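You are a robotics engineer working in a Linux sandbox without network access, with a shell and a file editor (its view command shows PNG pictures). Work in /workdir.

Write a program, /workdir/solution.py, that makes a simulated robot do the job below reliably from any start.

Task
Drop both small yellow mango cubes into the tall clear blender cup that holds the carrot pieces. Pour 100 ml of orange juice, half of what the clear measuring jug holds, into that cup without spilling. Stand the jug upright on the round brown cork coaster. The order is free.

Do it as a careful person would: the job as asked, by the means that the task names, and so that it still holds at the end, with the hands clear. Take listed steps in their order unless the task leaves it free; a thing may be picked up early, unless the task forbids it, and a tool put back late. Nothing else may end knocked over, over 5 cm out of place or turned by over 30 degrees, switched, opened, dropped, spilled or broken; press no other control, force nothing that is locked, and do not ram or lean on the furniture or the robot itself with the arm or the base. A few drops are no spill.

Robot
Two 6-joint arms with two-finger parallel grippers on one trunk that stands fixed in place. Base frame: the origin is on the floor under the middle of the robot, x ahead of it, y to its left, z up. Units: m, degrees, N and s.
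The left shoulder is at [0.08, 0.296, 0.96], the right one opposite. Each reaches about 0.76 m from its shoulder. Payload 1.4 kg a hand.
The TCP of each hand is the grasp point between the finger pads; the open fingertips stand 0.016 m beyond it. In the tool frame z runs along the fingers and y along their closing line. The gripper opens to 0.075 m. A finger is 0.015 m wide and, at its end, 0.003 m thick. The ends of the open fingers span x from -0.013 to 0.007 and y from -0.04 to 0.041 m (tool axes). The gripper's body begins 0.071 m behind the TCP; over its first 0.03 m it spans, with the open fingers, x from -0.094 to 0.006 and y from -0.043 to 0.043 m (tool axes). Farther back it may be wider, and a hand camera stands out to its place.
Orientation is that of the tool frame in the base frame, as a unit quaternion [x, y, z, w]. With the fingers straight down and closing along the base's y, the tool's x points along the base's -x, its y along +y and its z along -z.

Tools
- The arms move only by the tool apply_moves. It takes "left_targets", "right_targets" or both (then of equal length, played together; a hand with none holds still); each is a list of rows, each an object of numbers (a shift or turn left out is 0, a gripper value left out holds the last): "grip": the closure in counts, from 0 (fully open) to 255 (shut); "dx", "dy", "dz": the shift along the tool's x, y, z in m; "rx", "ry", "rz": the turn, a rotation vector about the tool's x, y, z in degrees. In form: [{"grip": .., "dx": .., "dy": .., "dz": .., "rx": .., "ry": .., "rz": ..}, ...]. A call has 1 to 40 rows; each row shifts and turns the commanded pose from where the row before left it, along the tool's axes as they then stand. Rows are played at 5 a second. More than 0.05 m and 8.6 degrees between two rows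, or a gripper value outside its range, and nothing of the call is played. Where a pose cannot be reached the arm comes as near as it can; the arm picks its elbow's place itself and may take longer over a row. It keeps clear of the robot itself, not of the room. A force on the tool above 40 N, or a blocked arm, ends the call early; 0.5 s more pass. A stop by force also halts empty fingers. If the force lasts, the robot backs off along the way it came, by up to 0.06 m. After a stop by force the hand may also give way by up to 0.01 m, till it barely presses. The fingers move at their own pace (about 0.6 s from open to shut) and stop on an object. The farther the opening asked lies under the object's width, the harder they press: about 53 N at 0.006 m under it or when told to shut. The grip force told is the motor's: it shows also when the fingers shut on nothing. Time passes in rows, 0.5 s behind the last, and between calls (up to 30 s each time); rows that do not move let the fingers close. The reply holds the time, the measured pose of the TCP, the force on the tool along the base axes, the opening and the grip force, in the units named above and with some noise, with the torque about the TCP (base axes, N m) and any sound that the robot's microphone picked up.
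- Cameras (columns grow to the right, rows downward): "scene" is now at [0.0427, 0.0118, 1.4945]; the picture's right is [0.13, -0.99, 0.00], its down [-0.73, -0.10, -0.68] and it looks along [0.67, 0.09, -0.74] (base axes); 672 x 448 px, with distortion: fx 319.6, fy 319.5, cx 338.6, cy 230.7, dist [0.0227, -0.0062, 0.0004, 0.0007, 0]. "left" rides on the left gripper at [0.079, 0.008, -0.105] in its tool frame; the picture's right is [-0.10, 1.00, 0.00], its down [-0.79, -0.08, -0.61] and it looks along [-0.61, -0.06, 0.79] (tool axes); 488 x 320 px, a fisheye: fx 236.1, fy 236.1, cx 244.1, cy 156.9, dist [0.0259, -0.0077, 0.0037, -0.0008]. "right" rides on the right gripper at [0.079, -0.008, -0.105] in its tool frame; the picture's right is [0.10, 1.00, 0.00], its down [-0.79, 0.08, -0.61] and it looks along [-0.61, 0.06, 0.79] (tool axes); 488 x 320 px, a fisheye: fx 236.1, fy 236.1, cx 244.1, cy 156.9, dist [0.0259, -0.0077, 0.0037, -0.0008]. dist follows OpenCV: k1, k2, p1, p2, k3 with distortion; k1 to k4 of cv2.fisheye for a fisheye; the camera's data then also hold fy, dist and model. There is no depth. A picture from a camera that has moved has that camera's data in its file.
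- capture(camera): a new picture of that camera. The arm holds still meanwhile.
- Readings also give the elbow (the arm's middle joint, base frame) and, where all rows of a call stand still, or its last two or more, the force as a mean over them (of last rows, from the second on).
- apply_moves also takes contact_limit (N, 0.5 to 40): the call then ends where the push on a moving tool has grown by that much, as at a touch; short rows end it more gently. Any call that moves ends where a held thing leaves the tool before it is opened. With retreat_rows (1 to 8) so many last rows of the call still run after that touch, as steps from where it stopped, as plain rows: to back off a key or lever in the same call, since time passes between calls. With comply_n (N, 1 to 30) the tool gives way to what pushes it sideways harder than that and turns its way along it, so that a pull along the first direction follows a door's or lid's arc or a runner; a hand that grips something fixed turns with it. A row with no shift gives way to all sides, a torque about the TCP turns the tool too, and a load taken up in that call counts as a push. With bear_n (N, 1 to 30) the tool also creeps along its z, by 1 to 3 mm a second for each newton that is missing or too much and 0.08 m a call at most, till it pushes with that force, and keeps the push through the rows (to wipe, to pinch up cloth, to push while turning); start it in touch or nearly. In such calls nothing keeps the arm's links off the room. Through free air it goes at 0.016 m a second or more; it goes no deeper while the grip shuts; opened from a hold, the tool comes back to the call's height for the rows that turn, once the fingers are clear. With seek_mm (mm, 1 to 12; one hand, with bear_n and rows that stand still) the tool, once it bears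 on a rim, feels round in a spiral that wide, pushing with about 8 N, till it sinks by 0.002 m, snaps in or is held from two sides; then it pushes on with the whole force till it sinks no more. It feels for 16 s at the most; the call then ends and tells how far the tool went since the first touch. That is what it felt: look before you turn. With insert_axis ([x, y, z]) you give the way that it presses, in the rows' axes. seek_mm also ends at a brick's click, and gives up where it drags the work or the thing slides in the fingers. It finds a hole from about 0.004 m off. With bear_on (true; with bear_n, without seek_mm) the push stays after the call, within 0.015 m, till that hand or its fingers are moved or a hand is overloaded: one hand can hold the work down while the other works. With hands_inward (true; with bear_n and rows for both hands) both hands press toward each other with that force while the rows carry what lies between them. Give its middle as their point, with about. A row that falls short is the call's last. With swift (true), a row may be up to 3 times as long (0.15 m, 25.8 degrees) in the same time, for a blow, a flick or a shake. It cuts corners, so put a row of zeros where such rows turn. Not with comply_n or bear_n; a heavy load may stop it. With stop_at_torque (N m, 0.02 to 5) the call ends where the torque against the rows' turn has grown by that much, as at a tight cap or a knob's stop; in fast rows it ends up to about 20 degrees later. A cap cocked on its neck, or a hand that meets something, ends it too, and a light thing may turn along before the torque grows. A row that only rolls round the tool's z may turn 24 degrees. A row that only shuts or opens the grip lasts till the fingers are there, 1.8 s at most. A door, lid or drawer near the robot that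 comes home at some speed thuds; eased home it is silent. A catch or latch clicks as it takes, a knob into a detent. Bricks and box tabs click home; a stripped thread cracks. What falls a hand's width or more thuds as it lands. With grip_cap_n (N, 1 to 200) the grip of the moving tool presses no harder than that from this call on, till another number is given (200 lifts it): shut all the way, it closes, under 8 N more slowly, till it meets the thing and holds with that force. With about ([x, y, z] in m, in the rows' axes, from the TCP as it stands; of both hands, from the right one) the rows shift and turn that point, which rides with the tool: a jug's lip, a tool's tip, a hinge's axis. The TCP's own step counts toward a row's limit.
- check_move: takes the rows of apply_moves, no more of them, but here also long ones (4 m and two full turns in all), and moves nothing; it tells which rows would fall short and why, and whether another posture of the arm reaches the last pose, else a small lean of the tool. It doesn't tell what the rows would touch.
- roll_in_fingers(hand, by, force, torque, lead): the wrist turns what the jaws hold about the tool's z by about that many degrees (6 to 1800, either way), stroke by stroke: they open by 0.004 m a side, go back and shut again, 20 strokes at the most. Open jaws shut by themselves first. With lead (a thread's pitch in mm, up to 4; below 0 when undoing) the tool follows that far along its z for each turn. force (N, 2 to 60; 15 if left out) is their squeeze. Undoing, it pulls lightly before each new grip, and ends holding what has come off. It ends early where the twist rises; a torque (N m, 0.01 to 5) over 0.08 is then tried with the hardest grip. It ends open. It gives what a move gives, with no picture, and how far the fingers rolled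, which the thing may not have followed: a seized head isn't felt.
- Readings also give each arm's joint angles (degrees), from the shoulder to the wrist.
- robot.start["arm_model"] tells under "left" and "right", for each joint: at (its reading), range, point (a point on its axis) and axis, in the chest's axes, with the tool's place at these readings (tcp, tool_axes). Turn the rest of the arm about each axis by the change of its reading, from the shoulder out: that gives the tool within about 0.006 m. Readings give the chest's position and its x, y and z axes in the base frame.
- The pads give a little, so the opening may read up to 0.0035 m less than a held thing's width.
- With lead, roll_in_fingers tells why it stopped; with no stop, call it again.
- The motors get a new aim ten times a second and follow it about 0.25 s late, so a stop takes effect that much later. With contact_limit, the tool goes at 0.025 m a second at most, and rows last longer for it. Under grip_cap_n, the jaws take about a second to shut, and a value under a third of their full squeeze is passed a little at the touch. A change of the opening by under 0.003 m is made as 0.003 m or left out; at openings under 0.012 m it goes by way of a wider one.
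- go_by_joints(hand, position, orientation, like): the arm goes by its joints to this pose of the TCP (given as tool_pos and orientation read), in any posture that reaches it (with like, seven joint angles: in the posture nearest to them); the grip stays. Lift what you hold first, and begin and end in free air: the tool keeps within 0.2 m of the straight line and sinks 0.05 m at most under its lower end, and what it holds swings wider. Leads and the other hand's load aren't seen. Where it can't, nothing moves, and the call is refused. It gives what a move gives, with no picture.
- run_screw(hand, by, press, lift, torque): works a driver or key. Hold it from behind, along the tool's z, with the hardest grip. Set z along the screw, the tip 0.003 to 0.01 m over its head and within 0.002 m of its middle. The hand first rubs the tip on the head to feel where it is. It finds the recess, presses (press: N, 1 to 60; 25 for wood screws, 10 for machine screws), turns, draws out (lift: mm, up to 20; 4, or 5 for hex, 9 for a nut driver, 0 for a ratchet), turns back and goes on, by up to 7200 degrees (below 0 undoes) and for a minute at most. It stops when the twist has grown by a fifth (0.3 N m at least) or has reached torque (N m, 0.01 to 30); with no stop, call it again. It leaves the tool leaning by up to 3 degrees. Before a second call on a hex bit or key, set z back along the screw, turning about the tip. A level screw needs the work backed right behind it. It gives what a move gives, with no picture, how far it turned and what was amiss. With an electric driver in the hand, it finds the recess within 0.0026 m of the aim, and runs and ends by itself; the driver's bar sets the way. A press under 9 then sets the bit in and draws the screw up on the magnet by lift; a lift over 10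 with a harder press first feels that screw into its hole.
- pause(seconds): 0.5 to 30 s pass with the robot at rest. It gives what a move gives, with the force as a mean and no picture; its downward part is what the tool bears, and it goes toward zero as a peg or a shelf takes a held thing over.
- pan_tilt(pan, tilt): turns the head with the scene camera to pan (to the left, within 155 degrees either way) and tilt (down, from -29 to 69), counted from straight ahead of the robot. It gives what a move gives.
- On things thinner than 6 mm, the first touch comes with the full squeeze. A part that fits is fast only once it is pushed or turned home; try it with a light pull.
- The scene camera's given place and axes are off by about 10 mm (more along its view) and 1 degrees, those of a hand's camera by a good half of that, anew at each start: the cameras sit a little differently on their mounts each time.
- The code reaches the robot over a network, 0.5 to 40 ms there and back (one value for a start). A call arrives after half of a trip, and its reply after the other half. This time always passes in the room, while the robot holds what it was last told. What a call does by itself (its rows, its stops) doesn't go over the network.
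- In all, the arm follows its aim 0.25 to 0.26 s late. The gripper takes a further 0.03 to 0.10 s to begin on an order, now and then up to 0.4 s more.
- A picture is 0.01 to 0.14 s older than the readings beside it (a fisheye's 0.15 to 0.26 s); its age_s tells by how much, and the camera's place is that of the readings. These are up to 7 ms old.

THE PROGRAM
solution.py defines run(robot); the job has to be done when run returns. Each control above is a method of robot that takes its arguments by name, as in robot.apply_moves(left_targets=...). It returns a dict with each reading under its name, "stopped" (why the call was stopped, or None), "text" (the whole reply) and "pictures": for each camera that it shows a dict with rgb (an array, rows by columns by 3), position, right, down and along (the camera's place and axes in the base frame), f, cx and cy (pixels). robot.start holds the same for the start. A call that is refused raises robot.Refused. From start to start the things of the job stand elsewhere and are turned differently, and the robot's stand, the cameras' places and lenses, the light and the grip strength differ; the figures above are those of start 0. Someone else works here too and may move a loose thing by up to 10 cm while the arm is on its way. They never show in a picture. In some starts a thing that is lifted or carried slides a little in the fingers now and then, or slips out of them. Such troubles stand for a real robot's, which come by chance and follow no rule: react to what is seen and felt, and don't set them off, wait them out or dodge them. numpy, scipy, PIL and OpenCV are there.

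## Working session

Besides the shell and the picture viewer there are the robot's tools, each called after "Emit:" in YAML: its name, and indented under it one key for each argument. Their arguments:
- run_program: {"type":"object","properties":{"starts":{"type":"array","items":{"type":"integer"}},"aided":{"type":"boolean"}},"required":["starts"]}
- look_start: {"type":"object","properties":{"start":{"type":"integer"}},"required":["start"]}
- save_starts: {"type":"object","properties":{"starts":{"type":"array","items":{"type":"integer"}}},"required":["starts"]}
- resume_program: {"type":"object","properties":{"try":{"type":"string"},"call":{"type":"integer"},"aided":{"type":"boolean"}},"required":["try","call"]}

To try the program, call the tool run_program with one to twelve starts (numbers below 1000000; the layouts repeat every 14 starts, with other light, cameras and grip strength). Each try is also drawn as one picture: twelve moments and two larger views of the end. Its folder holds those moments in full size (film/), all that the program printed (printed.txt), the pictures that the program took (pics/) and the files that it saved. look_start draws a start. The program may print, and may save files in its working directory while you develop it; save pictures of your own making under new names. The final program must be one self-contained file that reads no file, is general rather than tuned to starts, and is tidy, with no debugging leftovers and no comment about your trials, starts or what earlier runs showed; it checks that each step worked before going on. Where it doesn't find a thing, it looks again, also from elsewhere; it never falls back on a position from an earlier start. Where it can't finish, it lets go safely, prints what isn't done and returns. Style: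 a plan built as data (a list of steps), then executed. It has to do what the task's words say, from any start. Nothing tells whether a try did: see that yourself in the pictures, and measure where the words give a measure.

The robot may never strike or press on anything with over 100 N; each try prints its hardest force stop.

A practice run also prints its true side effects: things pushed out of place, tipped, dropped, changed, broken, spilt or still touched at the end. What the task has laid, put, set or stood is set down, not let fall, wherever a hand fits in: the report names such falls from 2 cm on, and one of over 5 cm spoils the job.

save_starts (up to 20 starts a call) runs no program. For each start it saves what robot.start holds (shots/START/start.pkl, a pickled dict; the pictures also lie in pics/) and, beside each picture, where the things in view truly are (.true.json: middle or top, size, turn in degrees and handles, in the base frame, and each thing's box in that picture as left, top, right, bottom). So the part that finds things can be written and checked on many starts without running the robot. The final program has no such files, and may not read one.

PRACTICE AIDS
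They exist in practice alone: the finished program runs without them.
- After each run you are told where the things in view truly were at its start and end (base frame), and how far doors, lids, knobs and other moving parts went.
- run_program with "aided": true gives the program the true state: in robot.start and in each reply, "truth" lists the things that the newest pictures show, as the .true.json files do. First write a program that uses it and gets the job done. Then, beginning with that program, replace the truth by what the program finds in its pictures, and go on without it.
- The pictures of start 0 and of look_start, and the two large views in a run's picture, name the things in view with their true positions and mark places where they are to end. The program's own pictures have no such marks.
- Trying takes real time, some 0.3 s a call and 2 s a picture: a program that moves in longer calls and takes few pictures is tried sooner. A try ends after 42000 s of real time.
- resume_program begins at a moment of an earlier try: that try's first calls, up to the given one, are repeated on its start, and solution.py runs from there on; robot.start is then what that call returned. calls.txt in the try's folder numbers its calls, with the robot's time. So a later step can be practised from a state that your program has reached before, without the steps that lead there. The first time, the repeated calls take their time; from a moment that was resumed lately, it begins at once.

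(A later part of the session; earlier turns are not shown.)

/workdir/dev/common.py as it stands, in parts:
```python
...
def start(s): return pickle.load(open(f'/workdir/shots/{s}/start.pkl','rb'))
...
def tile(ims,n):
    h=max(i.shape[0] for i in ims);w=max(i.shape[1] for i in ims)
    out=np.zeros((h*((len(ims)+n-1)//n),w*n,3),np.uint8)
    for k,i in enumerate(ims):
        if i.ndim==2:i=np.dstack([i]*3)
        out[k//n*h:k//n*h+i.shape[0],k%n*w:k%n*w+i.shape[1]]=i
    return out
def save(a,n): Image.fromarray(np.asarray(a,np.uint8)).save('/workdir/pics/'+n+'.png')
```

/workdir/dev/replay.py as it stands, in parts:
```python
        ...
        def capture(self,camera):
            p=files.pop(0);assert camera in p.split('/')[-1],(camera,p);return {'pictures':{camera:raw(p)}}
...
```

```bash
cd /workdir; sed -n 900,1300p solution.py
```

```text
        raise Trouble(f'the {self.side} arm has no clear way')

    def travel(self, goal):
        self.trim = np.zeros(6)
        self.follow(self.route(goal), *((.03, 7) if self.jug is None else (.018, 5)))

    def carry(self, jug):
        self.travel(jug @ inv(self.jug))


def balls_apart(middles, radii, others, their_radii):
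    """The least gap between each set of balls and one other set."""
    return (norm(middles[..., None, :] - others, axis=-1) - radii[:, None] - their_radii).min((-1, -2))


# ---------------------------------------------------------------- ways to hold and tip the jug

def rim_grasp(azimuth, side):
    """The tool's pose in the jug's frame, pinching the wall so far round from the handle (side 1: jug on the right)."""
    return pose(spin(toward(azimuth + 90), 2.2) @ aim(azimuth - 82 * side, 30), .0575 * toward(azimuth) + .133 * UP)


def tipped_jug(cup, way, tilt):
    """The jug's pose, tipped toward a heading; its lip comes over the cup as its wall clears the cup's rim."""
    R = spin(toward(way + 90), tilt) @ spin(UP, way + 180)
    back, high = (np.interp(tilt, [0, 30, 50, 68], v) for v in ([.08, .054, .027, .022], [.02, .036, .023, .009]))
    return pose(R, at(cup, TABLE + CUP_H + high) - back * toward(way) - R @ LIP)


def standing(place, yaw, z=TABLE):
    return pose(spin(UP, yaw), at(place, z))


def footing(off):
    """The height and the lean of a jug that rests so far off the coaster's middle."""
    if off is None or norm(off) > 1.9 * COASTER_R:
        return TABLE, np.eye(3)
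    if norm(off) < COASTER_R:
        return TABLE + COASTER_H, np.eye(3)
    slope = COASTER_H / norm(off)
    return TABLE + slope * COASTER_R, rot(slope * toward(bearing(off) + 90))


def tilt_of(jug):
    return np.degrees(np.arccos(min(jug[2, 2], 1)))


def weight(ml):
    """The weight of the jug with this much juice, in full jugs."""
    return .38 + .62 * ml / 200


def brim_tilt(ml):
    """The tilt at which this much juice just reaches the lip."""
    return 71.4 - (ml - 100) / ML_PER_DEGREE


GRASPS = [(azimuth * way, side) for azimuth in (27, 36, 45, 65, 85, 105, 125) for way in (1, -1) for side in (1, -1)]
TILTS = 0, 15, 30, 42, 54, 66, 78
ML_PER_DEGREE = 11.8
HOVER = .027 * UP


# ---------------------------------------------------------------- the job

class Job:
    def __init__(self, robot):
        self.robot, self.reading = robot, robot.start
        self.arms = [Arm(self, 'left'), Arm(self, 'right')]
        self.map = self.inland = self.clutter = None
        self.cup = self.cup_view = self.coaster = self.juice = self.handle = None
        self.floor = np.full(GRID.shape[:2], TABLE)
        self.foot = TABLE       # the height that the jug stands at
        self.lean = np.eye(3)   # how it leans, if its foot is partly on the coaster
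        self.dropped = 0        # cubes let go over the cup
        self.slipped = False    # whether a cube has left the fingers by itself
        self.tried = []         # places at which a cube was sought
        self.regrips = 0        # holds on the jug that were given up as too shallow
        self.full = None        # ml seen in the jug before the pour
        self.poured = 0.        # ml
        self.way = None         # the heading that the jug is tipped toward, while it is

    def other(self, arm):
        return self.arms[arm is self.arms[0]]

    def holder(self):
        return next((arm for arm in self.arms if arm.jug is not None), None)

    def held_ml(self):
        return juice_ml(self.juice[2])

    def resting_jug(self):
        return pose(self.lean @ spin(UP, self.handle), at(self.juice, self.foot))

    def clearance(self, middles, radii, with_jug=True, with_counter=True):
        """The least gap from each set of balls to the counter, the trunk, the cup and the standing jug."""
        posts = [((0, 0), .11, 1.6)]
        if self.cup is not None:
            r = np.interp(middles[..., 2] + radii - TABLE, [0, .06, .15, .17], [.028, .041, .043, CUP_R + .002])
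            posts.append((self.cup, r, TABLE + CUP_H))
        if with_jug and self.juice is not None and self.holder() is None:
            place, top = self.juice[:2], self.foot + JUG_H
            if self.handle is None:
                posts.append((place, .108, top))
            else:
                posts += [(place + out * toward(self.handle)[:2], r, top)
                          for out, r in ((0, .061), (.085, .025), (-.05, .02))]
        least = np.where(with_counter & (middles[..., 0] > .2), middles[..., 2] - self.floor[cell(middles)], 1)
        for place, r, top in posts:
            out, over = norm(middles[..., :2] - place, axis=-1) - r, middles[..., 2] - top
            least = np.minimum(least, np.where((out > 0) & (over > 0), np.hypot(out, over), np.maximum(out, over)))
        return (least - radii).min(-1)

    def risk(self, feet):
        """How unsafe the jug is with its foot at these points, for their height and for the counter's edge."""
        return 20 * np.maximum(feet[..., 2] - TABLE - .03, 0) + 200 * np.maximum(.12 - self.inland[cell(feet)], 0) ** 2

    # ------------------------------------------------------------ looking

    def calibrate(self):
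        """Draw both arms back, make the map, and find where the cameras and hands truly are."""
        shots = []
        for arm in self.arms:
            y, views = arm.goal[1, 3], [arm.snap()]
            arm.follow([pose(aim(0, 78), [min(arm.goal[0, 3], .27), y, 1.04]),
                        pose(aim(-15 * arm.sign, 62), [.25, .33 * arm.sign, 1.09])])
            views.append(arm.snap())
            arm.follow([arm.home])
            views.append(arm.snap())
            arm.mount = find_mount(views, arm.told_mount, float(arm.sense('opening')))
            shots += [(arm, view) for view in views]
        self.robot.pan_tilt(pan=0, tilt=48)
        self.map = Map(View(self.robot.capture(camera='scene')['pictures']['scene']))
        shots = [(arm, view) for arm, view in shots if arm.place(view)]
        if len({arm.side for arm, _ in shots}) < 2:
            raise Trouble("a hand camera's pictures don't match the counter")
        self.map.level([view for _, view in shots])
        for arm, view in shots:
            arm.learn(view)
            arm.goal = arm.where()
        self.inland = self.map.inland([view for _, view in shots])

    def calibrated(self):
        return self.inland is not None

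    def overview(self):
        view = View(self.robot.capture(camera='scene')['pictures']['scene'])
        view.T = view.told @ inv(self.map.view.told) @ self.map.view.T
        if norm(gap(view.told, self.map.view.told)) > .002:
            self.map.locate(view)
        return view

    def viewpoints(self):
        """Pictures of the counter: from the head, and then, for as long as more are asked for, from elsewhere."""
        yield self.overview()
        for arm in self.arms:
            if arm.jug is None:
                yield arm.look()
                with suppress(Trouble):
                    arm.travel(pose(aim(-25 * arm.sign, 52), [.34, .26 * arm.sign, 1.14]))
                    view = arm.look()
                    arm.travel(arm.home)
                    yield view
        for pan in 25, -25:
            self.robot.pan_tilt(pan=pan, tilt=50)
            view = self.overview()
            self.robot.pan_tilt(pan=0, tilt=48)
            yield view

    def seek(self, name, finder, first=None):
        """What the finder finds, and in which view."""
        for view in itertools.chain([first] if first else [], self.viewpoints()):
            found = finder(view)
            if found is not None:
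                return found, view
        raise Missing(f'{name} is not to be seen')

    def park(self, but=None):
        for arm in self.arms:
            if arm is not but and arm.jug is None and not arm.is_home():
                arm.travel(arm.home)

    def parked(self):
        return all(arm.is_home() for arm in self.arms)

    def survey(self):
        """With the hands drawn back, find the cup, the jug, the coaster, and what else lies about."""
        self.park()
        view = self.overview()
        if not self.cup_is_unmoved([view]):
            self.cup, self.cup_view = self.seek('the blender cup', find_cup, view)
        juice, juice_view = self.seek('the jug', lambda v: find_discs(v, self.juice)[0], view)
        coaster = find_discs(view)[1]
        if coaster is not None and norm(coaster - juice[:2]) > .03:
            self.coaster = coaster
        elif self.coaster is not None and norm(self.coaster - juice[:2]) > .1:
            self.coaster = None
        self.foot, self.lean = footing(None if self.coaster is None else juice[:2] - self.coaster)
        eye = juice_view.T[:3, 3]
        juice[:2] += (eye - juice)[:2] * (self.foot - TABLE) / (eye[2] - TABLE)
        if self.juice is None or norm(juice[:2] - self.juice[:2]) > .01:
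            self.handle = None
        self.juice = juice
        things = ndimage.binary_opening(view.plan(np.abs(view.warm)) > .25, np.ones((5, 5)))
        things &= norm(GRID[..., :2] - 1.03 * juice[:2], axis=-1) > .085
        if self.coaster is not None:
            things &= norm(GRID[..., :2] - self.coaster, axis=-1) > .063
        self.clutter = CELL * ndimage.distance_transform_edt(~things)
        self.floor = np.where(self.clutter < .055, TABLE + .05, TABLE)
        return view

    def check_coaster(self):
        """Bring the coaster's place up to date, though the jug may hide part of it; True if it has hardly moved."""
        known = self.coaster

        def coaster_in(view):
            if known is not None:
                place, seen = fit_coaster([view], known, (3, 2.5))
                if seen > .3 and norm(place - known) < .005:
                    return known
            return find_discs(view)[1]

        self.coaster = self.seek('the coaster', coaster_in)[0]
        return known is not None and norm(self.coaster - known) < .005

    def cup_is_unmoved(self, views):
        """Whether any of these pictures shows the cup where it was; its place is refined by those that do."""
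        if self.cup is None:
            return False
        good = []
        for view in views:
            place, seen = fit_cup([view], self.cup, (8, 4, 2.5) if view.fisheye else (3, 2.5))
            sight = self.cup - view.T[:2, 3]
            along, across, _ = at(place - self.cup, 0) @ spin(UP, bearing(sight))
            blurred = np.clip(.08 * norm(sight) * view.fisheye, .012, .022)     # a level look tells distance poorly
            if seen > .25 and np.hypot(along / blurred, across / .012) < 1:
                good.append(view)
        if good:
            self.cup = fit_cup([self.cup_view] + good, self.cup)[0]
        return bool(good)

    def check_cup(self, arm, may_be_hidden=False):
        """Go on only if the head or this hand sees the cup where it was; if it shows elsewhere, note where."""
        views = [self.overview(), arm.look()]
        if self.cup_is_unmoved(views):
            return
        for view in views:
            cup = find_cup(view)
            if cup is not None and .02 < norm(cup - self.cup) < .13:
                self.right_jug()
                self.cup, self.cup_view = cup, view
                raise Trouble('the blender cup has moved')
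        if not may_be_hidden:
            raise Trouble('the blender cup does not show where it was')

    # ------------------------------------------------------------ the mango cubes

    def is_other_fruit(self, place):
        """Whether the map's picture shows something yellow at this place, though both cubes were elsewhere."""
        first = self.map.view
        around = first.pixels(np.r_[ring(.01, 0), ring(.025, 0)] + place)
        elsewhere = max(self.dropped, sum(norm(place - p) > .03 for p in find_cubes(first)))
        return elsewhere >= 2 and sample(mango_coloured(first).astype(np.float32), around).mean() > .05

    def tries_at(self, place):
        return sum(norm(place - p) < .004 for p in self.tried)

    def loose_cubes(self, view):
        """The cubes that a picture shows outside the cup and the juice, the least tried first."""
        hulls = [cv2.convexHull(view.pixels(X).astype(np.float32))
                 for X in (CUP_POINTS + at(self.cup, TABLE), standing_juice(self.juice, self.foot))]
        cubes = [p for p in find_cubes(view)
                 if all(cv2.pointPolygonTest(hull, view.pixels(p).tolist(), False) < 0 for hull in hulls)
                 and not (view.fisheye and self.is_other_fruit(p))]
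        patience = 3 if self.dropped < 2 or self.slipped else 1
        return [p for p in sorted(cubes, key=self.tries_at) if self.tries_at(p) < patience]

    def over_cup(self, arm, high):
        """The steepest tool pose that an arm can hold this high over the cup's mouth, or None."""
        heading = bearing(self.cup - arm.kin.base[:2])
        for pitch, off in itertools.product(range(45, -15, -5), (0, 20, -20)):
            low, top = (pose(aim(heading + off, pitch), at(self.cup, TABLE + CUP_H + z)) for z in (.025, .055))
            if arm.room([low, top]).min() > ROOM and arm.clearance(top) > .02:
                return shifted(low, (high - .025) * UP)
        return None

    def cube_grasp(self, block, arms, aligned=True):
        """The arm and tool pose that pinch a piece most steeply, most clearly and most squarely on its faces."""
        middle, options = block[:3, 3], []
        tip = at(middle, max(put(block, BLOCK)[:, 2].min() - ROUNDING, TABLE) + .005)
        headings, pitches = np.array(list(itertools.product(range(-100, 101, 5), range(32, 63, 2)))).T
        tools = np.array([pose(R, tip + at(.002 * R[:, 2], 0) - R @ TIP) for R in map(aim, headings, pitches)])
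        askew = np.degrees(np.arccos(np.minimum(np.abs(tools[:, :3, 1] @ block[:3, :3]), 1)))
        askew = (askew * [1.5, 1, 1] + [14, 0, 8]).min(1)       # the ends of the ridge hold better than its slopes
        for arm in arms:
            if self.over_cup(arm, .03) is None:
                continue
            room, (middles, radii) = arm.room(tools), arm.balls(tools, hand=SLIM_HAND)
            camera = middles[:, len(SLIM_HAND) - 1]
            over = camera[:, 2] - np.where(self.clutter[cell(camera)] > .022, TABLE, BOARD) - .024
            clear = self.clearance(middles, radii, with_counter=False)
            merit = .6 * pitches + 1000 * np.minimum(over, .015) + np.minimum(room, 12)
            merit += np.interp(clear, [-.003, .008, .02, .04], [-90, -35, -15, 0])
            merit -= .1 * np.abs(headings - bearing(middle - arm.kin.base)) + aligned * (.5 * askew + .04 * askew ** 2)
            merit[(room < ROOM) | (clear < -.003) | (over < 0)] = -np.inf
            if np.isfinite(merit.max()):
                options.append((merit.max(), arm, tools[merit.argmax()]))
        if not options:
            raise Trouble('a mango cube lies out of reach')
        return max(options, key=lambda option: option[0])[1:]

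    def pick_cube(self, cube, eye):
        """Take the cube that was seen from eye at about this place; each new try first looks from higher up."""
        tries = self.tries_at(cube)
        self.tried.append(cube)
        arm, grasp = self.cube_grasp(pose(np.eye(3), cube), self.arms, aligned=False)
        arm.grip(PINCH)
        arm.travel(arm.stand_off(grasp, .045, .085 + .025 * tries))
        planes = sight_cube(arm.look(), cube, .04)
        block = None if planes is None else fit_block(planes, eye, cube)
        if block is None:
            raise Trouble('the mango cube is not where it seemed to be')
        arm, grasp = self.cube_grasp(block, self.arms)
        self.park(but=arm)
        arm.grip(PINCH)
        arm.travel(arm.stand_off(grasp, .01, .045))
        arm.settle(arm.stand_off(grasp, .003, .022), .004)
        more = sight_cube(arm.look(), block[:3, 3], .01)
        if more is None and not tries:
            raise Trouble('the mango cube does not show before the fingers')
        closer = None if more is None else fit_block(np.r_[planes, more], eye, cube)
        if closer is not None:      # glare on a face can spoil the outline
            grasp = shifted(grasp, closer[:3, 3] - block[:3, 3])
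        arm.settle(grasp)
        arm.pinch()
        arm.follow([arm.stand_off(grasp, .005, .03), arm.stand_off(grasp, .015, .05)], .012)
        if not arm.pinches():
            raise Trouble('the fingers did not get the mango cube')
        arm.cube = grasp

    def drop_cube(self):
        view = self.survey()
        if all(arm.cube is None for arm in self.arms):
            cube, view = self.seek('a mango cube', lambda v: next(iter(self.loose_cubes(v)), None), view)
            self.pick_cube(cube, view.T[:3, 3])
        arm = next(arm for arm in self.arms if arm.cube is not None)
        above = self.over_cup(arm, .055)
        if above is None:
            self.put_cube_back(arm)
            raise Trouble(f"the blender cup is out of the {arm.side} arm's reach")
        self.check_cup(self.other(arm), may_be_hidden=True)
        beside = shifted(above, [-.06, .09 * np.sign(arm.cube[1, 3] - self.cup[1]), 0])     # over bare counter
        if arm.room(beside) > ROOM and arm.clearance(beside) > CLEAR:
            arm.travel(beside)
        arm.travel(above)
        self.check_cup(arm)
        arm.settle(pose(above[:3, :3], at(self.cup, TABLE + CUP_H + .027)), .004)
        if not arm.pinches():
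            raise Trouble('the mango cube slipped out on the way')
        arm.grip(PINCH)
        arm.cube = None
        self.dropped += 1
        arm.follow([above], .015)

    def put_cube_back(self, arm):
        arm.travel(arm.stand_off(arm.cube, .01, .045))
        arm.follow([shifted(arm.cube, .004 * UP)], .01)
        arm.grip(PINCH)
        arm.follow([arm.stand_off(arm.cube, .01, .05)], .015)
        arm.cube = None

    def cubes_are_in(self):
        if self.dropped < 2 or any(arm.cube is not None for arm in self.arms):
            return False
        views = itertools.chain([self.survey()], self.viewpoints() if self.slipped else [])
        return not any(map(self.loose_cubes, views))

    # ------------------------------------------------------------ choosing how to move the jug

    def ease(self, arm, grasp, jugs):
        """How easily an arm can take or leave the jug at these poses: 1 is well, under 0 not at all."""
        tools = np.array(jugs) @ grasp
        high = tools.copy()
        high[..., 2, 3] += .045
        room = np.minimum(arm.room(tools), arm.room(high))
        bent = np.degrees(np.abs(arm.kin.solve(tools)[0][..., 4]))
        clear = self.clearance(*arm.balls(tools), with_jug=False)
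        return np.minimum.reduce([(room - ROOM) / 15, (clear - .012) / .03, (70 - bent) / 25, np.ones(room.shape)])

    def free_stands(self, places, z):
        """The jug's poses at these places that keep its handle off the cup."""
        jugs = np.array([standing(p, yaw, z) for p in places for yaw in range(0, 360, 10)])
        balls = JUG_BALLS[:, :3] @ np.swapaxes(jugs[:, :3, :3], 1, 2) + jugs[:, None, :3, 3]
        off_cup = norm(balls[..., :2] - self.cup, axis=-1) - JUG_BALLS[:, 3] - CUP_R
        return jugs[(off_cup[:, 2] > .03) & (off_cup[:, 4] > .012) & (self.clutter[cell(balls[:, 2])] > .01)]

    def spare_stands(self):
        free = (self.inland > .075) & (self.clutter > .075) & (norm(GRID[..., :2] - self.cup, axis=-1) > .135)
        free &= (GRID[..., 0] < .65) & (np.abs(GRID[..., 1]) < .42)
        if self.coaster is not None:
            free &= norm(GRID[..., :2] - self.coaster, axis=-1) > .115
```

```bash
cd /workdir; sed -n 1300,1680p solution.py
```

```text
            free &= norm(GRID[..., :2] - self.coaster, axis=-1) > .115
        return self.free_stands(GRID[::14, ::14][free[::14, ::14]], TABLE)

    def watch_pose(self, arm, grasp, way, least):
        """Where the other hand best sees the juice from the side during the pour: a merit and the tool pose."""
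        helper = self.other(arm)
        jugs = np.array([tipped_jug(self.cup, way, tilt) for tilt in TILTS])
        deep = put(jugs[-2], [-.04, 0, .01])
        side, far, off = np.array(list(itertools.product(range(-90, 91, 10), (.24, .3, .36), (-30, -15, 0, 15, 30)))).T
        eyes = at(deep, TABLE + CUP_H - .005) - far[:, None] * toward(side)
        turns = [aim(heading, 24) for heading in side + off]
        tools = np.array([pose(R, eye - R @ helper.mount[:3, 3]) for R, eye in zip(turns, eyes)])
        beside = np.abs(toward(side + 90)[:, :2] @ (self.cup - deep[:2]))
        merit = np.minimum(beside, .12) / .06 - 1 - 2 * (far - .24) - np.abs(off) / 150
        merit[(helper.room(tools) < ROOM + 4) | (self.clearance(*helper.balls(tools), with_jug=False) < .03)] = -1
        theirs, their_radii = arm.balls(jugs @ grasp, inv(grasp))
        for i in np.argsort(-merit):
            if merit[i] > least and balls_apart(theirs, their_radii, *helper.balls(tools[i])).min() > .04:
                return merit[i], tools[i]
        return -1, None

    def pour_way(self, arm, grasp, least=0.):
        """The best heading to tip the jug toward: its ease, the heading, and the watching hand's pose."""
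        ways = np.arange(-180, 180, 6)
        jugs = np.array([[tipped_jug(self.cup, way, tilt) for tilt in TILTS] for way in ways])
        ease = np.minimum((arm.room(jugs @ grasp).min(1) - ROOM - 4) / 15, 1)
        ease[self.clearance(*arm.balls(jugs @ grasp), with_jug=False).min(1) < .02 * (1 + least)] = -1
        best = least, None, None
        for i in np.flatnonzero(ease > least):
            merit, watch = self.watch_pose(arm, grasp, ways[i], least)
            if min(merit, ease[i]) > best[0]:
                best = min(merit, ease[i]), ways[i], watch
        return best

    def plan_lifts(self, pour, held=None):
        """The fewest and easiest lifts that get the juice poured (if asked) and the jug onto the coaster.

        Returns the first of them: the arm, its grasp, whether it pours, and the poses that it may leave the jug in.
        """
        holds = [(arm, rim_grasp(*g), abs(g[0]) < 50) for arm in self.arms for g in GRASPS]
        if held:
            holds.append((held, inv(held.jug), False))
        spare, last = self.spare_stands(), self.free_stands([self.coaster], TABLE + COASTER_H)

        def price(ease):
            return np.where(ease > 0, .8 * (1 - ease) ** 2, np.inf)

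        def prices(jugs):
            return np.array([price(self.ease(arm, grasp, jugs)) for arm, grasp, _ in holds])

        near_cup = np.maximum(.19 - norm(spare[:, :2, 3] - self.cup, axis=1), 0)
        via = prices(spare) + 2 * near_cup + self.risk(spare[:, :3, 3])
        leave, stands = np.c_[via, prices(last)], np.r_[spare, last]
        tipping = np.array([price(np.array(self.pour_way(arm, grasp)[0])) if pour and fit else np.inf
                            for arm, grasp, fit in holds])
        after = np.r_[np.full(len(spare), np.inf), np.zeros(len(last))]     # the cost from each stand on, once poured
        before = np.full(len(stands), np.inf)
        for _ in range(3):
            emptied = (leave + after).min(1)
            filled = np.minimum((leave + before).min(1), tipping + emptied)
            after[:len(spare)] = (1 + via + emptied[:, None]).min(0)
            before[:len(spare)] = (1 + via + filled[:, None]).min(0)
        total = filled if pour else emptied
        if not held:
            total = total + prices([self.resting_jug()])[:, 0]
        i = len(holds) - 1 if held else total.argmin()
        if not np.isfinite(total[i]):
            raise Trouble('the jug cannot be brought to where it is needed')
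        pours = pour and tipping[i] + emptied[i] <= filled[i]
        cost = leave[i] + (before if pour and not pours else after)
        cost += .3 * norm(stands[:, :2, 3] - self.juice[:2], axis=1)
        cost += .001 * np.degrees(np.abs(holds[i][0].kin.solve(stands @ holds[i][1])[0][:, 4]))
        return holds[i][0], holds[i][1], pours, stands[cost.argmin()]

    # ------------------------------------------------------------ handling the jug

    def inspect_jug(self):
        """Look at the standing jug from nearby, till its place and the way its handle points are sure."""
        arms = sorted(self.arms, key=lambda a: norm(self.juice[:2] - a.kin.base[:2]))
        views = [self.overview()]
        for arm, back, round_by in itertools.product(arms, (.11, .03), (25, -25, 0, 50, -50)):
            heading = bearing(self.juice - arm.kin.base) + round_by
            poses = np.array([pose(aim(heading, pitch), at(self.juice, z) - (back + more) * toward(heading))
                              for z in (1.09, 1.12) for more in (0, .04) for pitch in (58, 52, 46, 40)])
            poses = poses[(arm.room(poses) > ROOM) & (self.clearance(*arm.balls(poses)) > CLEAR)]
            if not len(poses):
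                continue
            self.park(but=arm)
            arm.shut()
            arm.travel(poses[0])
            views.append(arm.look())
            juice, seen = fit_juice(views, self.juice, self.foot)
            if seen < .4 or fit_juice(views[-1:], juice, self.foot, [2.5])[1] < .25:
                raise Trouble('the jug is no longer where it was')
            handle, lead = find_handle(views, pose(self.lean, at(juice, self.foot)))
            if len(views) > 2 and lead > .18:
                self.juice, self.handle = juice, handle
                return
        raise Trouble("the jug's handle is not to be made out")

    def see_held_jug(self, arm):
        """Bring the jug's pose in the fingers up to date; returns how far its foot has moved in them."""
        if arm.sense('opening') < .002:
            raise Trouble('the jug has left the fingers')
        view = arm.look()
        tool = view.T @ inv(arm.mount)
        jug, score = find_rim(view, tool @ arm.jug, tool[:3, 3], HELD)
        if score < .7:
            slid, its_score = find_rim(view, tool @ arm.jug, tool[:3, 3], 2.5 * HELD, .012)
            if its_score > max(score + .35, .8):
                jug, score = slid, its_score
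        if score < .35:
            raise Unclear('the jug is not to be made out in the fingers')
        before, arm.jug = arm.jug, inv(tool) @ jug
        return norm(gap(arm.jug, before)[:3])

    def jug_is_unmoved(self, views, if_hidden):
        for view in views:
            juice, seen = fit_juice([view], self.juice, self.foot, (4, 2.5))
            if seen > .3 and norm(juice - self.juice) < .007:
                return True
        return if_hidden and all(find_discs(view)[0] is None for view in views)

    def lift_jug(self, arm, grasp):
        jug = self.resting_jug()
        self.park(but=arm)
        arm.grip(.036)
        arm.travel(shifted(jug @ grasp, .05 * UP))
        arm.settle(shifted(jug @ grasp, .036 * UP), .004)
        found, score = find_rim(arm.look(), jug, put(jug, grasp[:3, 3]), STANDING)
        rim_is_there = score > .7 and norm(gap(found, jug)[:3]) < .008
        if not self.jug_is_unmoved([self.overview(), self.other(arm).look()], rim_is_there):
            raise Trouble('the jug is no longer where it was')
        arm.settle(shifted(jug @ grasp, .03 * UP), .003)
        arm.settle(shifted(jug @ grasp, .008 * UP), .003)
        arm.look()
        arm.settle(jug @ grasp)
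        if not .002 < arm.grip(0, 25) < .012:
            raise Trouble("the fingers did not get the jug's wall")
        arm.jug, arm.load = inv(arm.where()) @ jug, weight(self.held_ml())
        arm.follow([shifted(arm.goal, HOVER)], .01)
        self.see_held_jug(arm)

    def stand_jug(self, arm, stand):
        """Set down the jug that hangs over a stand, as it was last seen to sit in the fingers, and let go."""
        with suppress(Unclear):
            self.see_held_jug(arm)
        for _ in range(3):
            arm.settle(shifted(stand, .014 * UP) @ inv(arm.jug))
            with suppress(Unclear):
                if self.see_held_jug(arm) < .005:
                    break
        arm.settle(shifted(stand, .005 * UP) @ inv(arm.jug))
        down = shifted(stand, -.001 * UP) @ inv(arm.jug)
        with suppress(Trouble):
            arm.follow([down], .003)
        arm.load, arm.trim = 0., np.zeros(6)
        with suppress(Trouble):
            arm.follow([down], .006, 1.5)
        arm.grip(.036)
        arm.jug = None
        self.foot, self.handle, self.juice = stand[2, 3], bearing(stand[:3, 0]), at(stand[:3, 3], self.juice[2])
        arm.follow([shifted(down, .05 * UP)], .012)

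    def take_jug(self, pour):
        """Pick the jug up by a hold that serves for pouring, or for reaching the coaster; restand it as need be."""
        if self.holder():
            self.regroup()
        for _ in range(4):
            self.survey()
            if self.coaster is None:
                self.check_coaster()
            self.inspect_jug()
            arm, grasp, pours, stand = self.plan_lifts(pour)
            self.lift_jug(arm, grasp)
            if pours or not pour:
                return arm
            arm.carry(shifted(stand, HOVER))
            self.stand_jug(arm, stand)
        raise Trouble('no hold on the jug serves')

    def put_jug_away(self):
        """Take the jug to the coaster, or to a place on the counter from which the next lift gets it there."""
        arm = self.holder() or self.take_jug(False)
        for _ in range(3):
            stand = self.plan_lifts(False, arm)[3]
            arm.carry(shifted(stand, HOVER))
            if stand[2, 3] == TABLE or self.check_coaster():
                return self.stand_jug(arm, stand)
        raise Trouble('the coaster keeps moving')

    def jug_is_on_coaster(self):
        if self.holder():
            return False
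        self.survey()
        return self.coaster is not None and norm(self.juice[:2] - self.coaster) < .016

    # ------------------------------------------------------------ pouring

    def tip(self, arm, tilt, turn, rest=0):
        """Tip the jug to a tilt, by turn degrees a row: onward in steered stages, back raised against its sag."""
        start = tilt_of(arm.goal @ arm.jug)
        tilts = np.linspace(start, tilt, int(abs(tilt - start) / 5) + 2)[1:]
        poses = [tipped_jug(self.cup, self.way, t) @ inv(arm.jug) for t in tilts]
        if tilt < start:
            return arm.follow([shifted(T, .012 * UP) for T in poses], .012, turn, rest)
        for T in poses:
            arm.follow([T], .012, turn, rest * (T is poses[-1]))
            arm.steer(.6)

    def read_juice(self, arm, ml):
        """Measure the juice with the other hand's camera; returns how far the jug is off its place, None if unseen."""
        ml, off, seen = measure_juice(self.other(arm).look(), arm.where() @ arm.jug, ml)
        if seen < .5 or norm(off) > .015:
            return None
        self.juice[2], arm.load = juice_level(ml), weight(ml)
        return off

    def poise(self, arm):
        """Hold the jug tipped over the cup, just short of pouring, and measure what it holds."""
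        for _ in range(3):
            tilt = brim_tilt(self.held_ml()) - 8
            self.tip(arm, tilt, 2, 2)
            self.see_held_jug(arm)
            off = self.read_juice(arm, self.held_ml())
            if off is not None:
                arm.bias[6:9] += off
                self.tip(arm, tilt + 3, 1, 6)
                if self.read_juice(arm, self.held_ml()) is not None:
                    return
        raise Trouble('the juice in the tipped jug is not to be made out')

    def check_hold(self, arm):
        """A jug that hangs by the fingertips may swing as it pours, so ask for a new hold, a few times at most."""
        if self.regrips < 3 and (inv(arm.jug)[2, 3] > JUG_H - .005 or arm.sense('opening') < .0054):
            self.regrips += 1
            raise Trouble('the jug has slid down to the fingertips')

    def bring_jug_to_cup(self):
        arm = self.take_jug(True)
        helper = self.other(arm)
        self.check_cup(helper, may_be_hidden=True)
        _, way, watch = self.pour_way(arm, inv(arm.jug), -.3)
        if way is None:
            raise Trouble('the jug cannot be tipped over the cup from this hold')
        upright = tipped_jug(self.cup, way, 0)
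        low = pose(upright[:3, :3], at(upright[:3, 3], TABLE) + HOVER - .01 * toward(way)) @ inv(arm.jug)
        if arm.room(low) > ROOM and arm.clearance(low, arm.jug) > .02:
            arm.travel(low)
            self.see_held_jug(arm)
            self.check_cup(helper, may_be_hidden=True)
        self.check_hold(arm)
        arm.carry(upright)
        helper.shut()
        helper.travel(watch)
        self.way = way
        for tilt in 4, 35:
            self.tip(arm, tilt, 2.5)
            self.see_held_jug(arm)
            self.check_hold(arm)
            self.check_cup(helper)
        return arm

    def gone_ml(self):
        """What has left the jug; the camera's measure is scaled a little by its having held twice the dose."""
        return (self.full - self.held_ml()) * np.clip(2 * POUR_ML / self.full, .93, 1.07)

    def pour(self):
        """Tip the jug on by ever smaller steps, till the juice in it has gone down by the dose."""
        arm = self.bring_jug_to_cup()
        self.poise(arm)
        self.check_hold(arm)
        self.full = self.full or self.held_ml()
        self.poured = self.gone_ml()
        tilt = brim_tilt(self.full - POUR_ML) - 2.5
        while not self.juice_is_poured():
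            if tilt > TILTS[-1]:
                raise Trouble('the juice does not run as it should')
            self.tip(arm, tilt, .5, 8)
            off = self.read_juice(arm, self.held_ml() - .4 * (POUR_ML - self.gone_ml()))
            gone, sure = self.gone_ml(), off is not None and norm(off) < .008
            if gone > POUR_ML - 5 or not sure:
                self.poise(arm)
                self.poured = (gone + self.gone_ml()) / 2 if sure else self.gone_ml()
            tilt += np.clip(.45 * (POUR_ML - self.gone_ml()) / ML_PER_DEGREE, .3, 1.6)
        self.right_jug()
        self.park()

    def right_jug(self):
        if self.holder() and self.way is not None:
            self.tip(self.holder(), 0, 3)
        self.way = None

    def juice_is_poured(self):
        return self.poured > POUR_ML - 8

    # ------------------------------------------------------------ after trouble

    def regroup(self):
        """Stand a held jug on the nearest free part of the counter, and get both hands clear."""
        for arm in self.arms:
            if arm.cube is not None and not arm.pinches():
                arm.cube, self.slipped = None, True
                self.dropped += int(norm(arm.where()[:2, 3] - self.cup) < CUP_R)
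            if arm.jug is not None and arm.sense('opening') < .002:
                self.juice[:2], self.handle = (arm.where() @ arm.jug)[:2, 3], None
                arm.jug, arm.load = None, 0.
            if arm.jug is None and arm.cube is None and arm.clearance(arm.where()) < CLEAR:
                with suppress(Trouble):
                    arm.grip(max(arm.sense('opening'), .036))
                    arm.follow([arm.stand_off(arm.goal, 0, .05)], .012)
        self.right_jug()
        arm = self.holder()
        if arm:
            with suppress(Trouble):
                self.park()
            stands = self.spare_stands()
            cost = norm((stands - arm.where() @ arm.jug)[:, :2, 3], axis=1) + .5 * self.risk(stands[:, :3, 3])
            stand = stands[(cost - np.minimum(self.ease(arm, inv(arm.jug), stands), .6)).argmin()]
            arm.carry(shifted(stand, HOVER))
            self.stand_jug(arm, stand)
        self.park()

    def let_go(self):
        self.regroup()
        for arm in self.arms:
            if arm.cube is not None:
                self.put_cube_back(arm)
        self.park()


# ---------------------------------------------------------------- the plan

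Step = namedtuple('Step', 'words act done tries')
PLAN = [
    Step('find where the cameras and hands truly are', Job.calibrate, Job.calibrated, 2),
    Step('drop both mango cubes into the blender cup', Job.drop_cube, Job.cubes_are_in, 10),
    Step(f'pour {POUR_ML} ml of juice into the blender cup', Job.pour, Job.juice_is_poured, 10),
    Step('stand the jug on the coaster', Job.put_jug_away, Job.jug_is_on_coaster, 10),
    Step('draw the hands clear', Job.park, Job.parked, 2),
]


def run(robot):
    job = Job(robot)
    mishaps = Trouble, robot.Refused, ValueError, IndexError, cv2.error

    def works(step):
        """Try a step till it is done, its tries are used up, or two whole searches have found nothing."""
        vain_searches = 0
        for _ in range(step.tries):
            try:
                step.act(job)
            except mishaps as mishap:
                print(f'Trying to {step.words}: {mishap}.')
                vain_searches += isinstance(mishap, Missing)
                with suppress(*mishaps):
                    job.regroup()
            with suppress(*mishaps):
                if step.done(job):
                    return True
            if vain_searches > 1:
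                break
        return False

    for step in PLAN:
        can_begin = job.calibrated() or step is PLAN[0]
        if not (can_begin and works(step)):
            print(f'Not done: {step.words}.')
            with suppress(*mishaps):
                job.let_go()
    print(f'Cubes dropped: {job.dropped}. Juice poured, as seen in the jug: {job.poured:.0f} ml.')
```

View /workdir/pics/z.png

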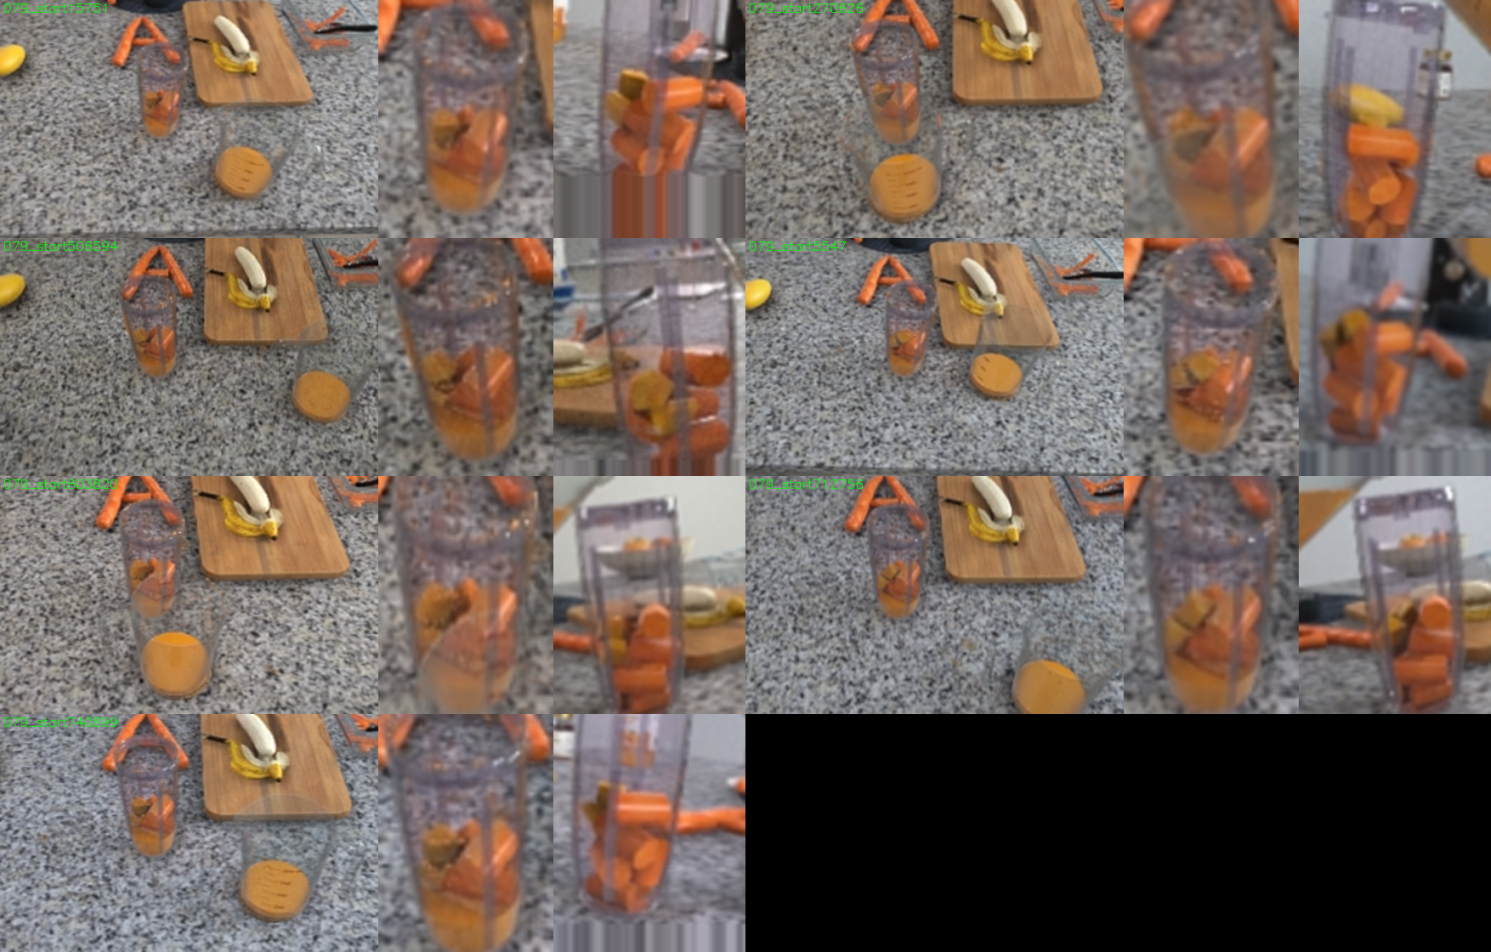

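View /workdir/runs/079_start506594/film.png

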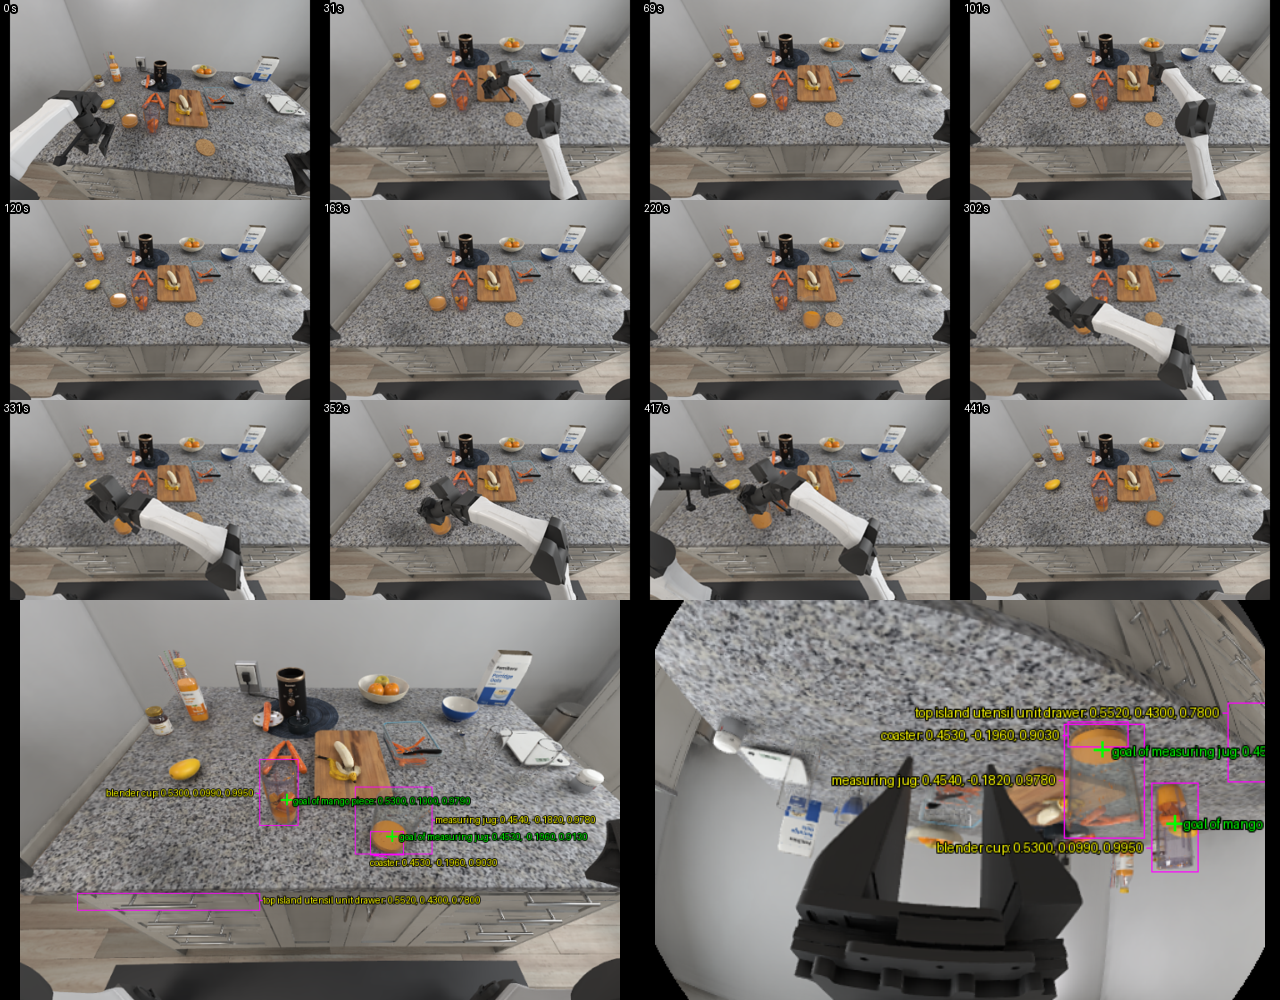

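```bash
cd /workdir/runs/079_start506594; grep -n -i "stop" calls.txt | head; sed -n 70,112p calls.txt | cut -c1-220; ls pics | head -100 | tr '\n' ' '; cat /workdir/dev/lab.py
```

```text
70 98.7 s apply_moves
71 100.8 s apply_moves
72 100.8 s capture
73 100.9 s capture
74 104.6 s apply_moves
75 106.3 s apply_moves
76 106.4 s capture
77 106.5 s capture
78 108.5 s apply_moves
79 109.6 s apply_moves
80 110.7 s apply_moves
81 112.2 s apply_moves
82 113.5 s apply_moves
83 119.0 s apply_moves
84 119.0 s capture
85 120.0 s capture
86 121.0 s capture
87 126.5 s apply_moves
88 129.8 s apply_moves
89 129.8 s capture
90 133.2 s apply_moves
91 133.2 s capture
92 136.7 s apply_moves
93 139.6 s apply_moves
94 141.1 s apply_moves
95 141.1 s capture
96 141.9 s capture
97 142.0 s capture
98 143.7 s apply_moves
99 145.2 s apply_moves
100 145.2 s capture
101 146.8 s apply_moves
102 149.1 s apply_moves
103 151.6 s apply_moves
104 155.6 s apply_moves
105 156.8 s apply_moves
106 158.7 s apply_moves
107 162.4 s apply_moves
108 162.4 s capture
109 163.4 s capture
110 166.2 s apply_moves
111 169.5 s apply_moves
112 169.5 s capture
000_left.json 000_left.png 000_right.json 000_right.png 000_scene.json 000_scene.png 001_left.json 001_left.png 003_left.json 003_left.png 005_left.json 005_left.png 006_right.json 006_right.png 009_right.json 009_right.png 011_right.json 011_right.png 013_scene.json 013_scene.png 014_scene.json 014_scene.png 018_right.json 018_right.png 023_right.json 023_right.png 045_scene.json 045_scene.png 046_left.json 046_left.png 049_scene.json 049_scene.png 050_right.json 050_right.png 059_scene.json 059_scene.png 062_right.json 062_right.png 066_right.json 066_right.png 086_scene.json 086_scene.png 087_left.json 087_left.png 091_scene.json 091_scene.png 092_right.json 092_right.png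 101_scene.json 101_scene.png 102_scene.json 102_scene.png 103_scene.json 103_scene.png 107_left.json 107_left.png 109_left.json 109_left.png 114_left.json 114_left.png 115_scene.json 115_scene.png 116_right.json 116_right.png 119_left.json 119_left.png 129_scene.json 129_scene.png 130_scene.json 130_scene.png 133_left.json 133_left.png 136_left.json 136_left.png 140_left.json 140_left.png 141_scene.json 141_scene.png 142_right.json 142_right.png 145_left.json 145_left.png 149_left.json 149_left.png 152_left.json 152_left.png 157_left.json 157_left.png 169_scene.json 169_scene.png 170_scene.json 170_scene.png 173_right.json 173_right.png 175_right.json 175_right.png 180_right.json 180_right.png 181_scene.json 181_scene.png import glob,pickle,json,time,sys
for f in sorted(glob.glob('/workdir/dev/parts/*.py')): exec(compile(open(f).read(),f,'exec'))
from common import tile,save,start,truth,thing
from vis import zoom
np.set_printoptions(precision=1,suppress=True,linewidth=170)
U6=np.array([1e3]*3+[57.3]*3)
def views(run):
    out=[]
    for d in pickle.load(open(glob.glob(f'/workdir/runs/{run}/views.pkl')[-1],'rb')):
        v=View(d['raw']);v.__dict__.update(d);out.append(v)
    return out
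def show(v,k=1):
    im=np.clip(v.rgb,0,255).astype(np.uint8);im=np.ascontiguousarray(im[::-1,::-1] if v.fisheye else cv2.resize(im,(480,320),interpolation=cv2.INTER_AREA))
    if k!=1: im=cv2.resize(im,None,fx=k,fy=k,interpolation=cv2.INTER_AREA)
    cv2.putText(im,f'{v.call} {v.tag}',(3,12),0,.4,(0,255,0));return im
def calls(run): return pickle.load(open(glob.glob(f'/workdir/runs/{run}/calls.pkl')[-1],'rb'))
BOX=np.array(list(itertools.product((-1,1),repeat=3)))
def edges(B): return np.concatenate([np.linspace(B[i],B[j],8) for i in range(8) for j in range(i) if bin(i^j).count('1')==1])
def commands(run,s,side):
    st=start(s);k=Kinematics(st,side);T=pose(Rotation.from_quat(st[side+'_orientation']).as_matrix(),st[side+'_tool_pos']);out=[]
    for c in calls(run):
        rows=c['kw'].get(side+'_targets')
        if rows:
            Q=[]
            for r in rows:
                d=np.array([r.get(n,0) for n in ('dx','dy','dz','rx','ry','rz')]);T=T@pose(rot(np.radians(d[3:])),d[:3]);Q.append(k.solve(T)[0])
            M=pose(Rotation.from_quat(c[side+'_orientation']).as_matrix(),c[side+'_tool_pos'])
            out.append((c,np.degrees(Q),np.degrees(k.solve(M)[0]),T,M))
    return out
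```

```bash
cd /workdir/dev; cat > v506.py <<'E'
from lab import *
from PIL import Image
d='/workdir/runs/079_start506594/pics/'
ims=[]
for n in ['103_scene','107_left','109_left','114_left','115_scene','116_right','119_left','129_scene','133_left']:
    im=np.array(Image.open(d+n+'.png').convert('RGB'))
    im=np.ascontiguousarray(im[::-1,::-1]) if 'scene' not in n else cv2.resize(im[80:293,100:425],(488,320),interpolation=cv2.INTER_CUBIC)
    cv2.putText(im,n,(3,14),0,.5,(0,255,0));ims.append(im)
save(tile(ims,3),'z')
E
python3 v506.py
```

```text
(no output)
```

View /workdir/pics/z.png

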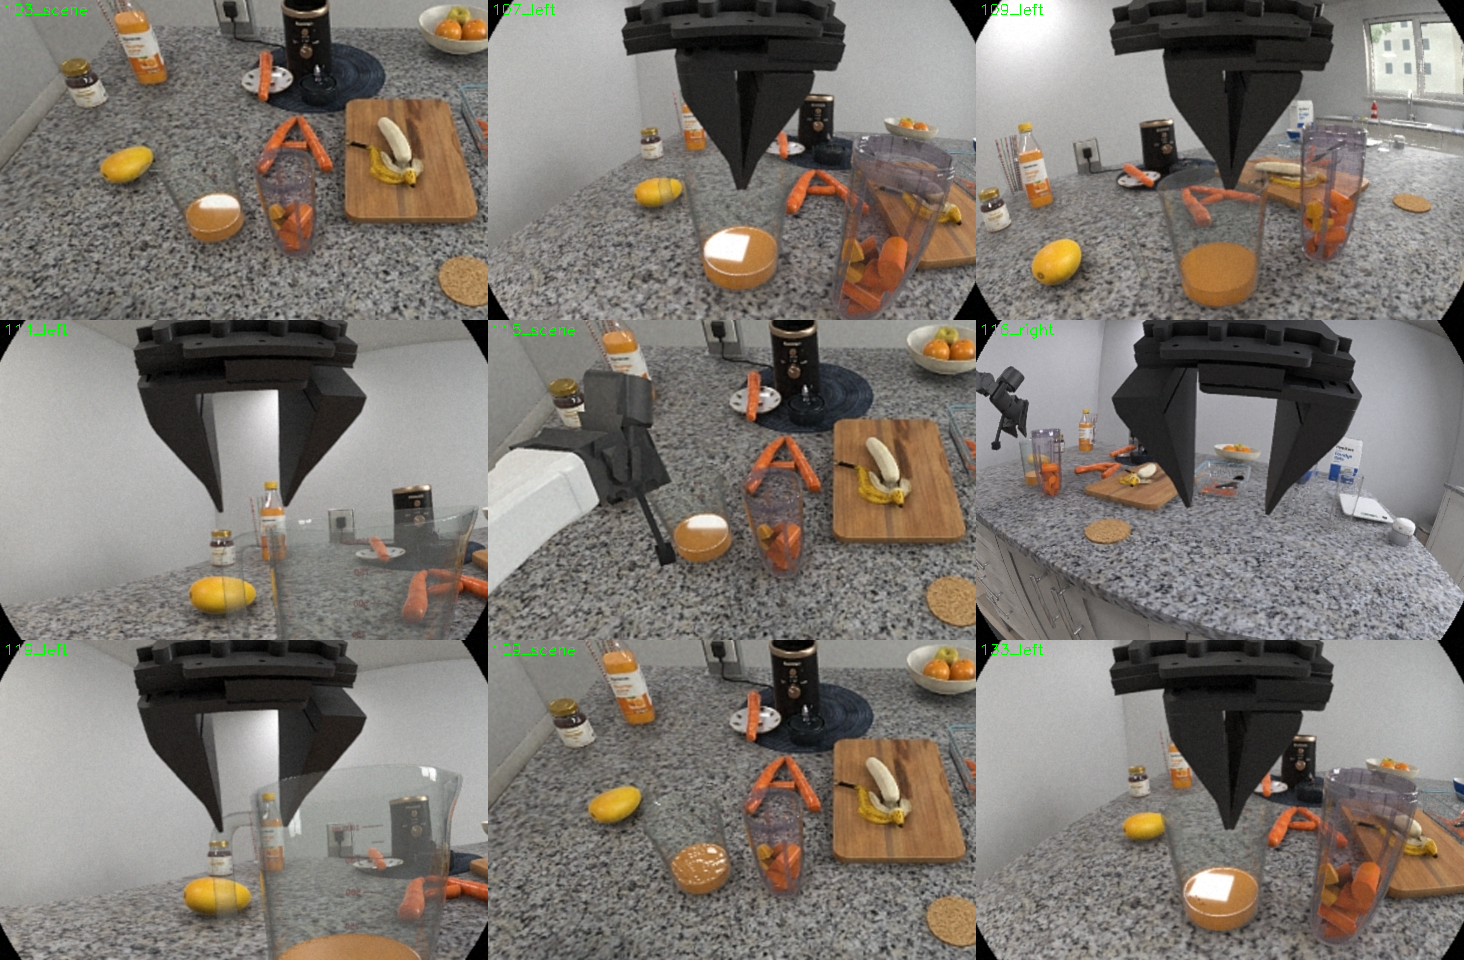

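```bash
cd /workdir; cat > solution.py <<'E'
def run(robot):
    print(robot.start['text'][:1500])
    for c in ('left','scene'):
        robot.capture(camera=c)
    raise SystemError('test only')
E
```

```text
(no output)
```

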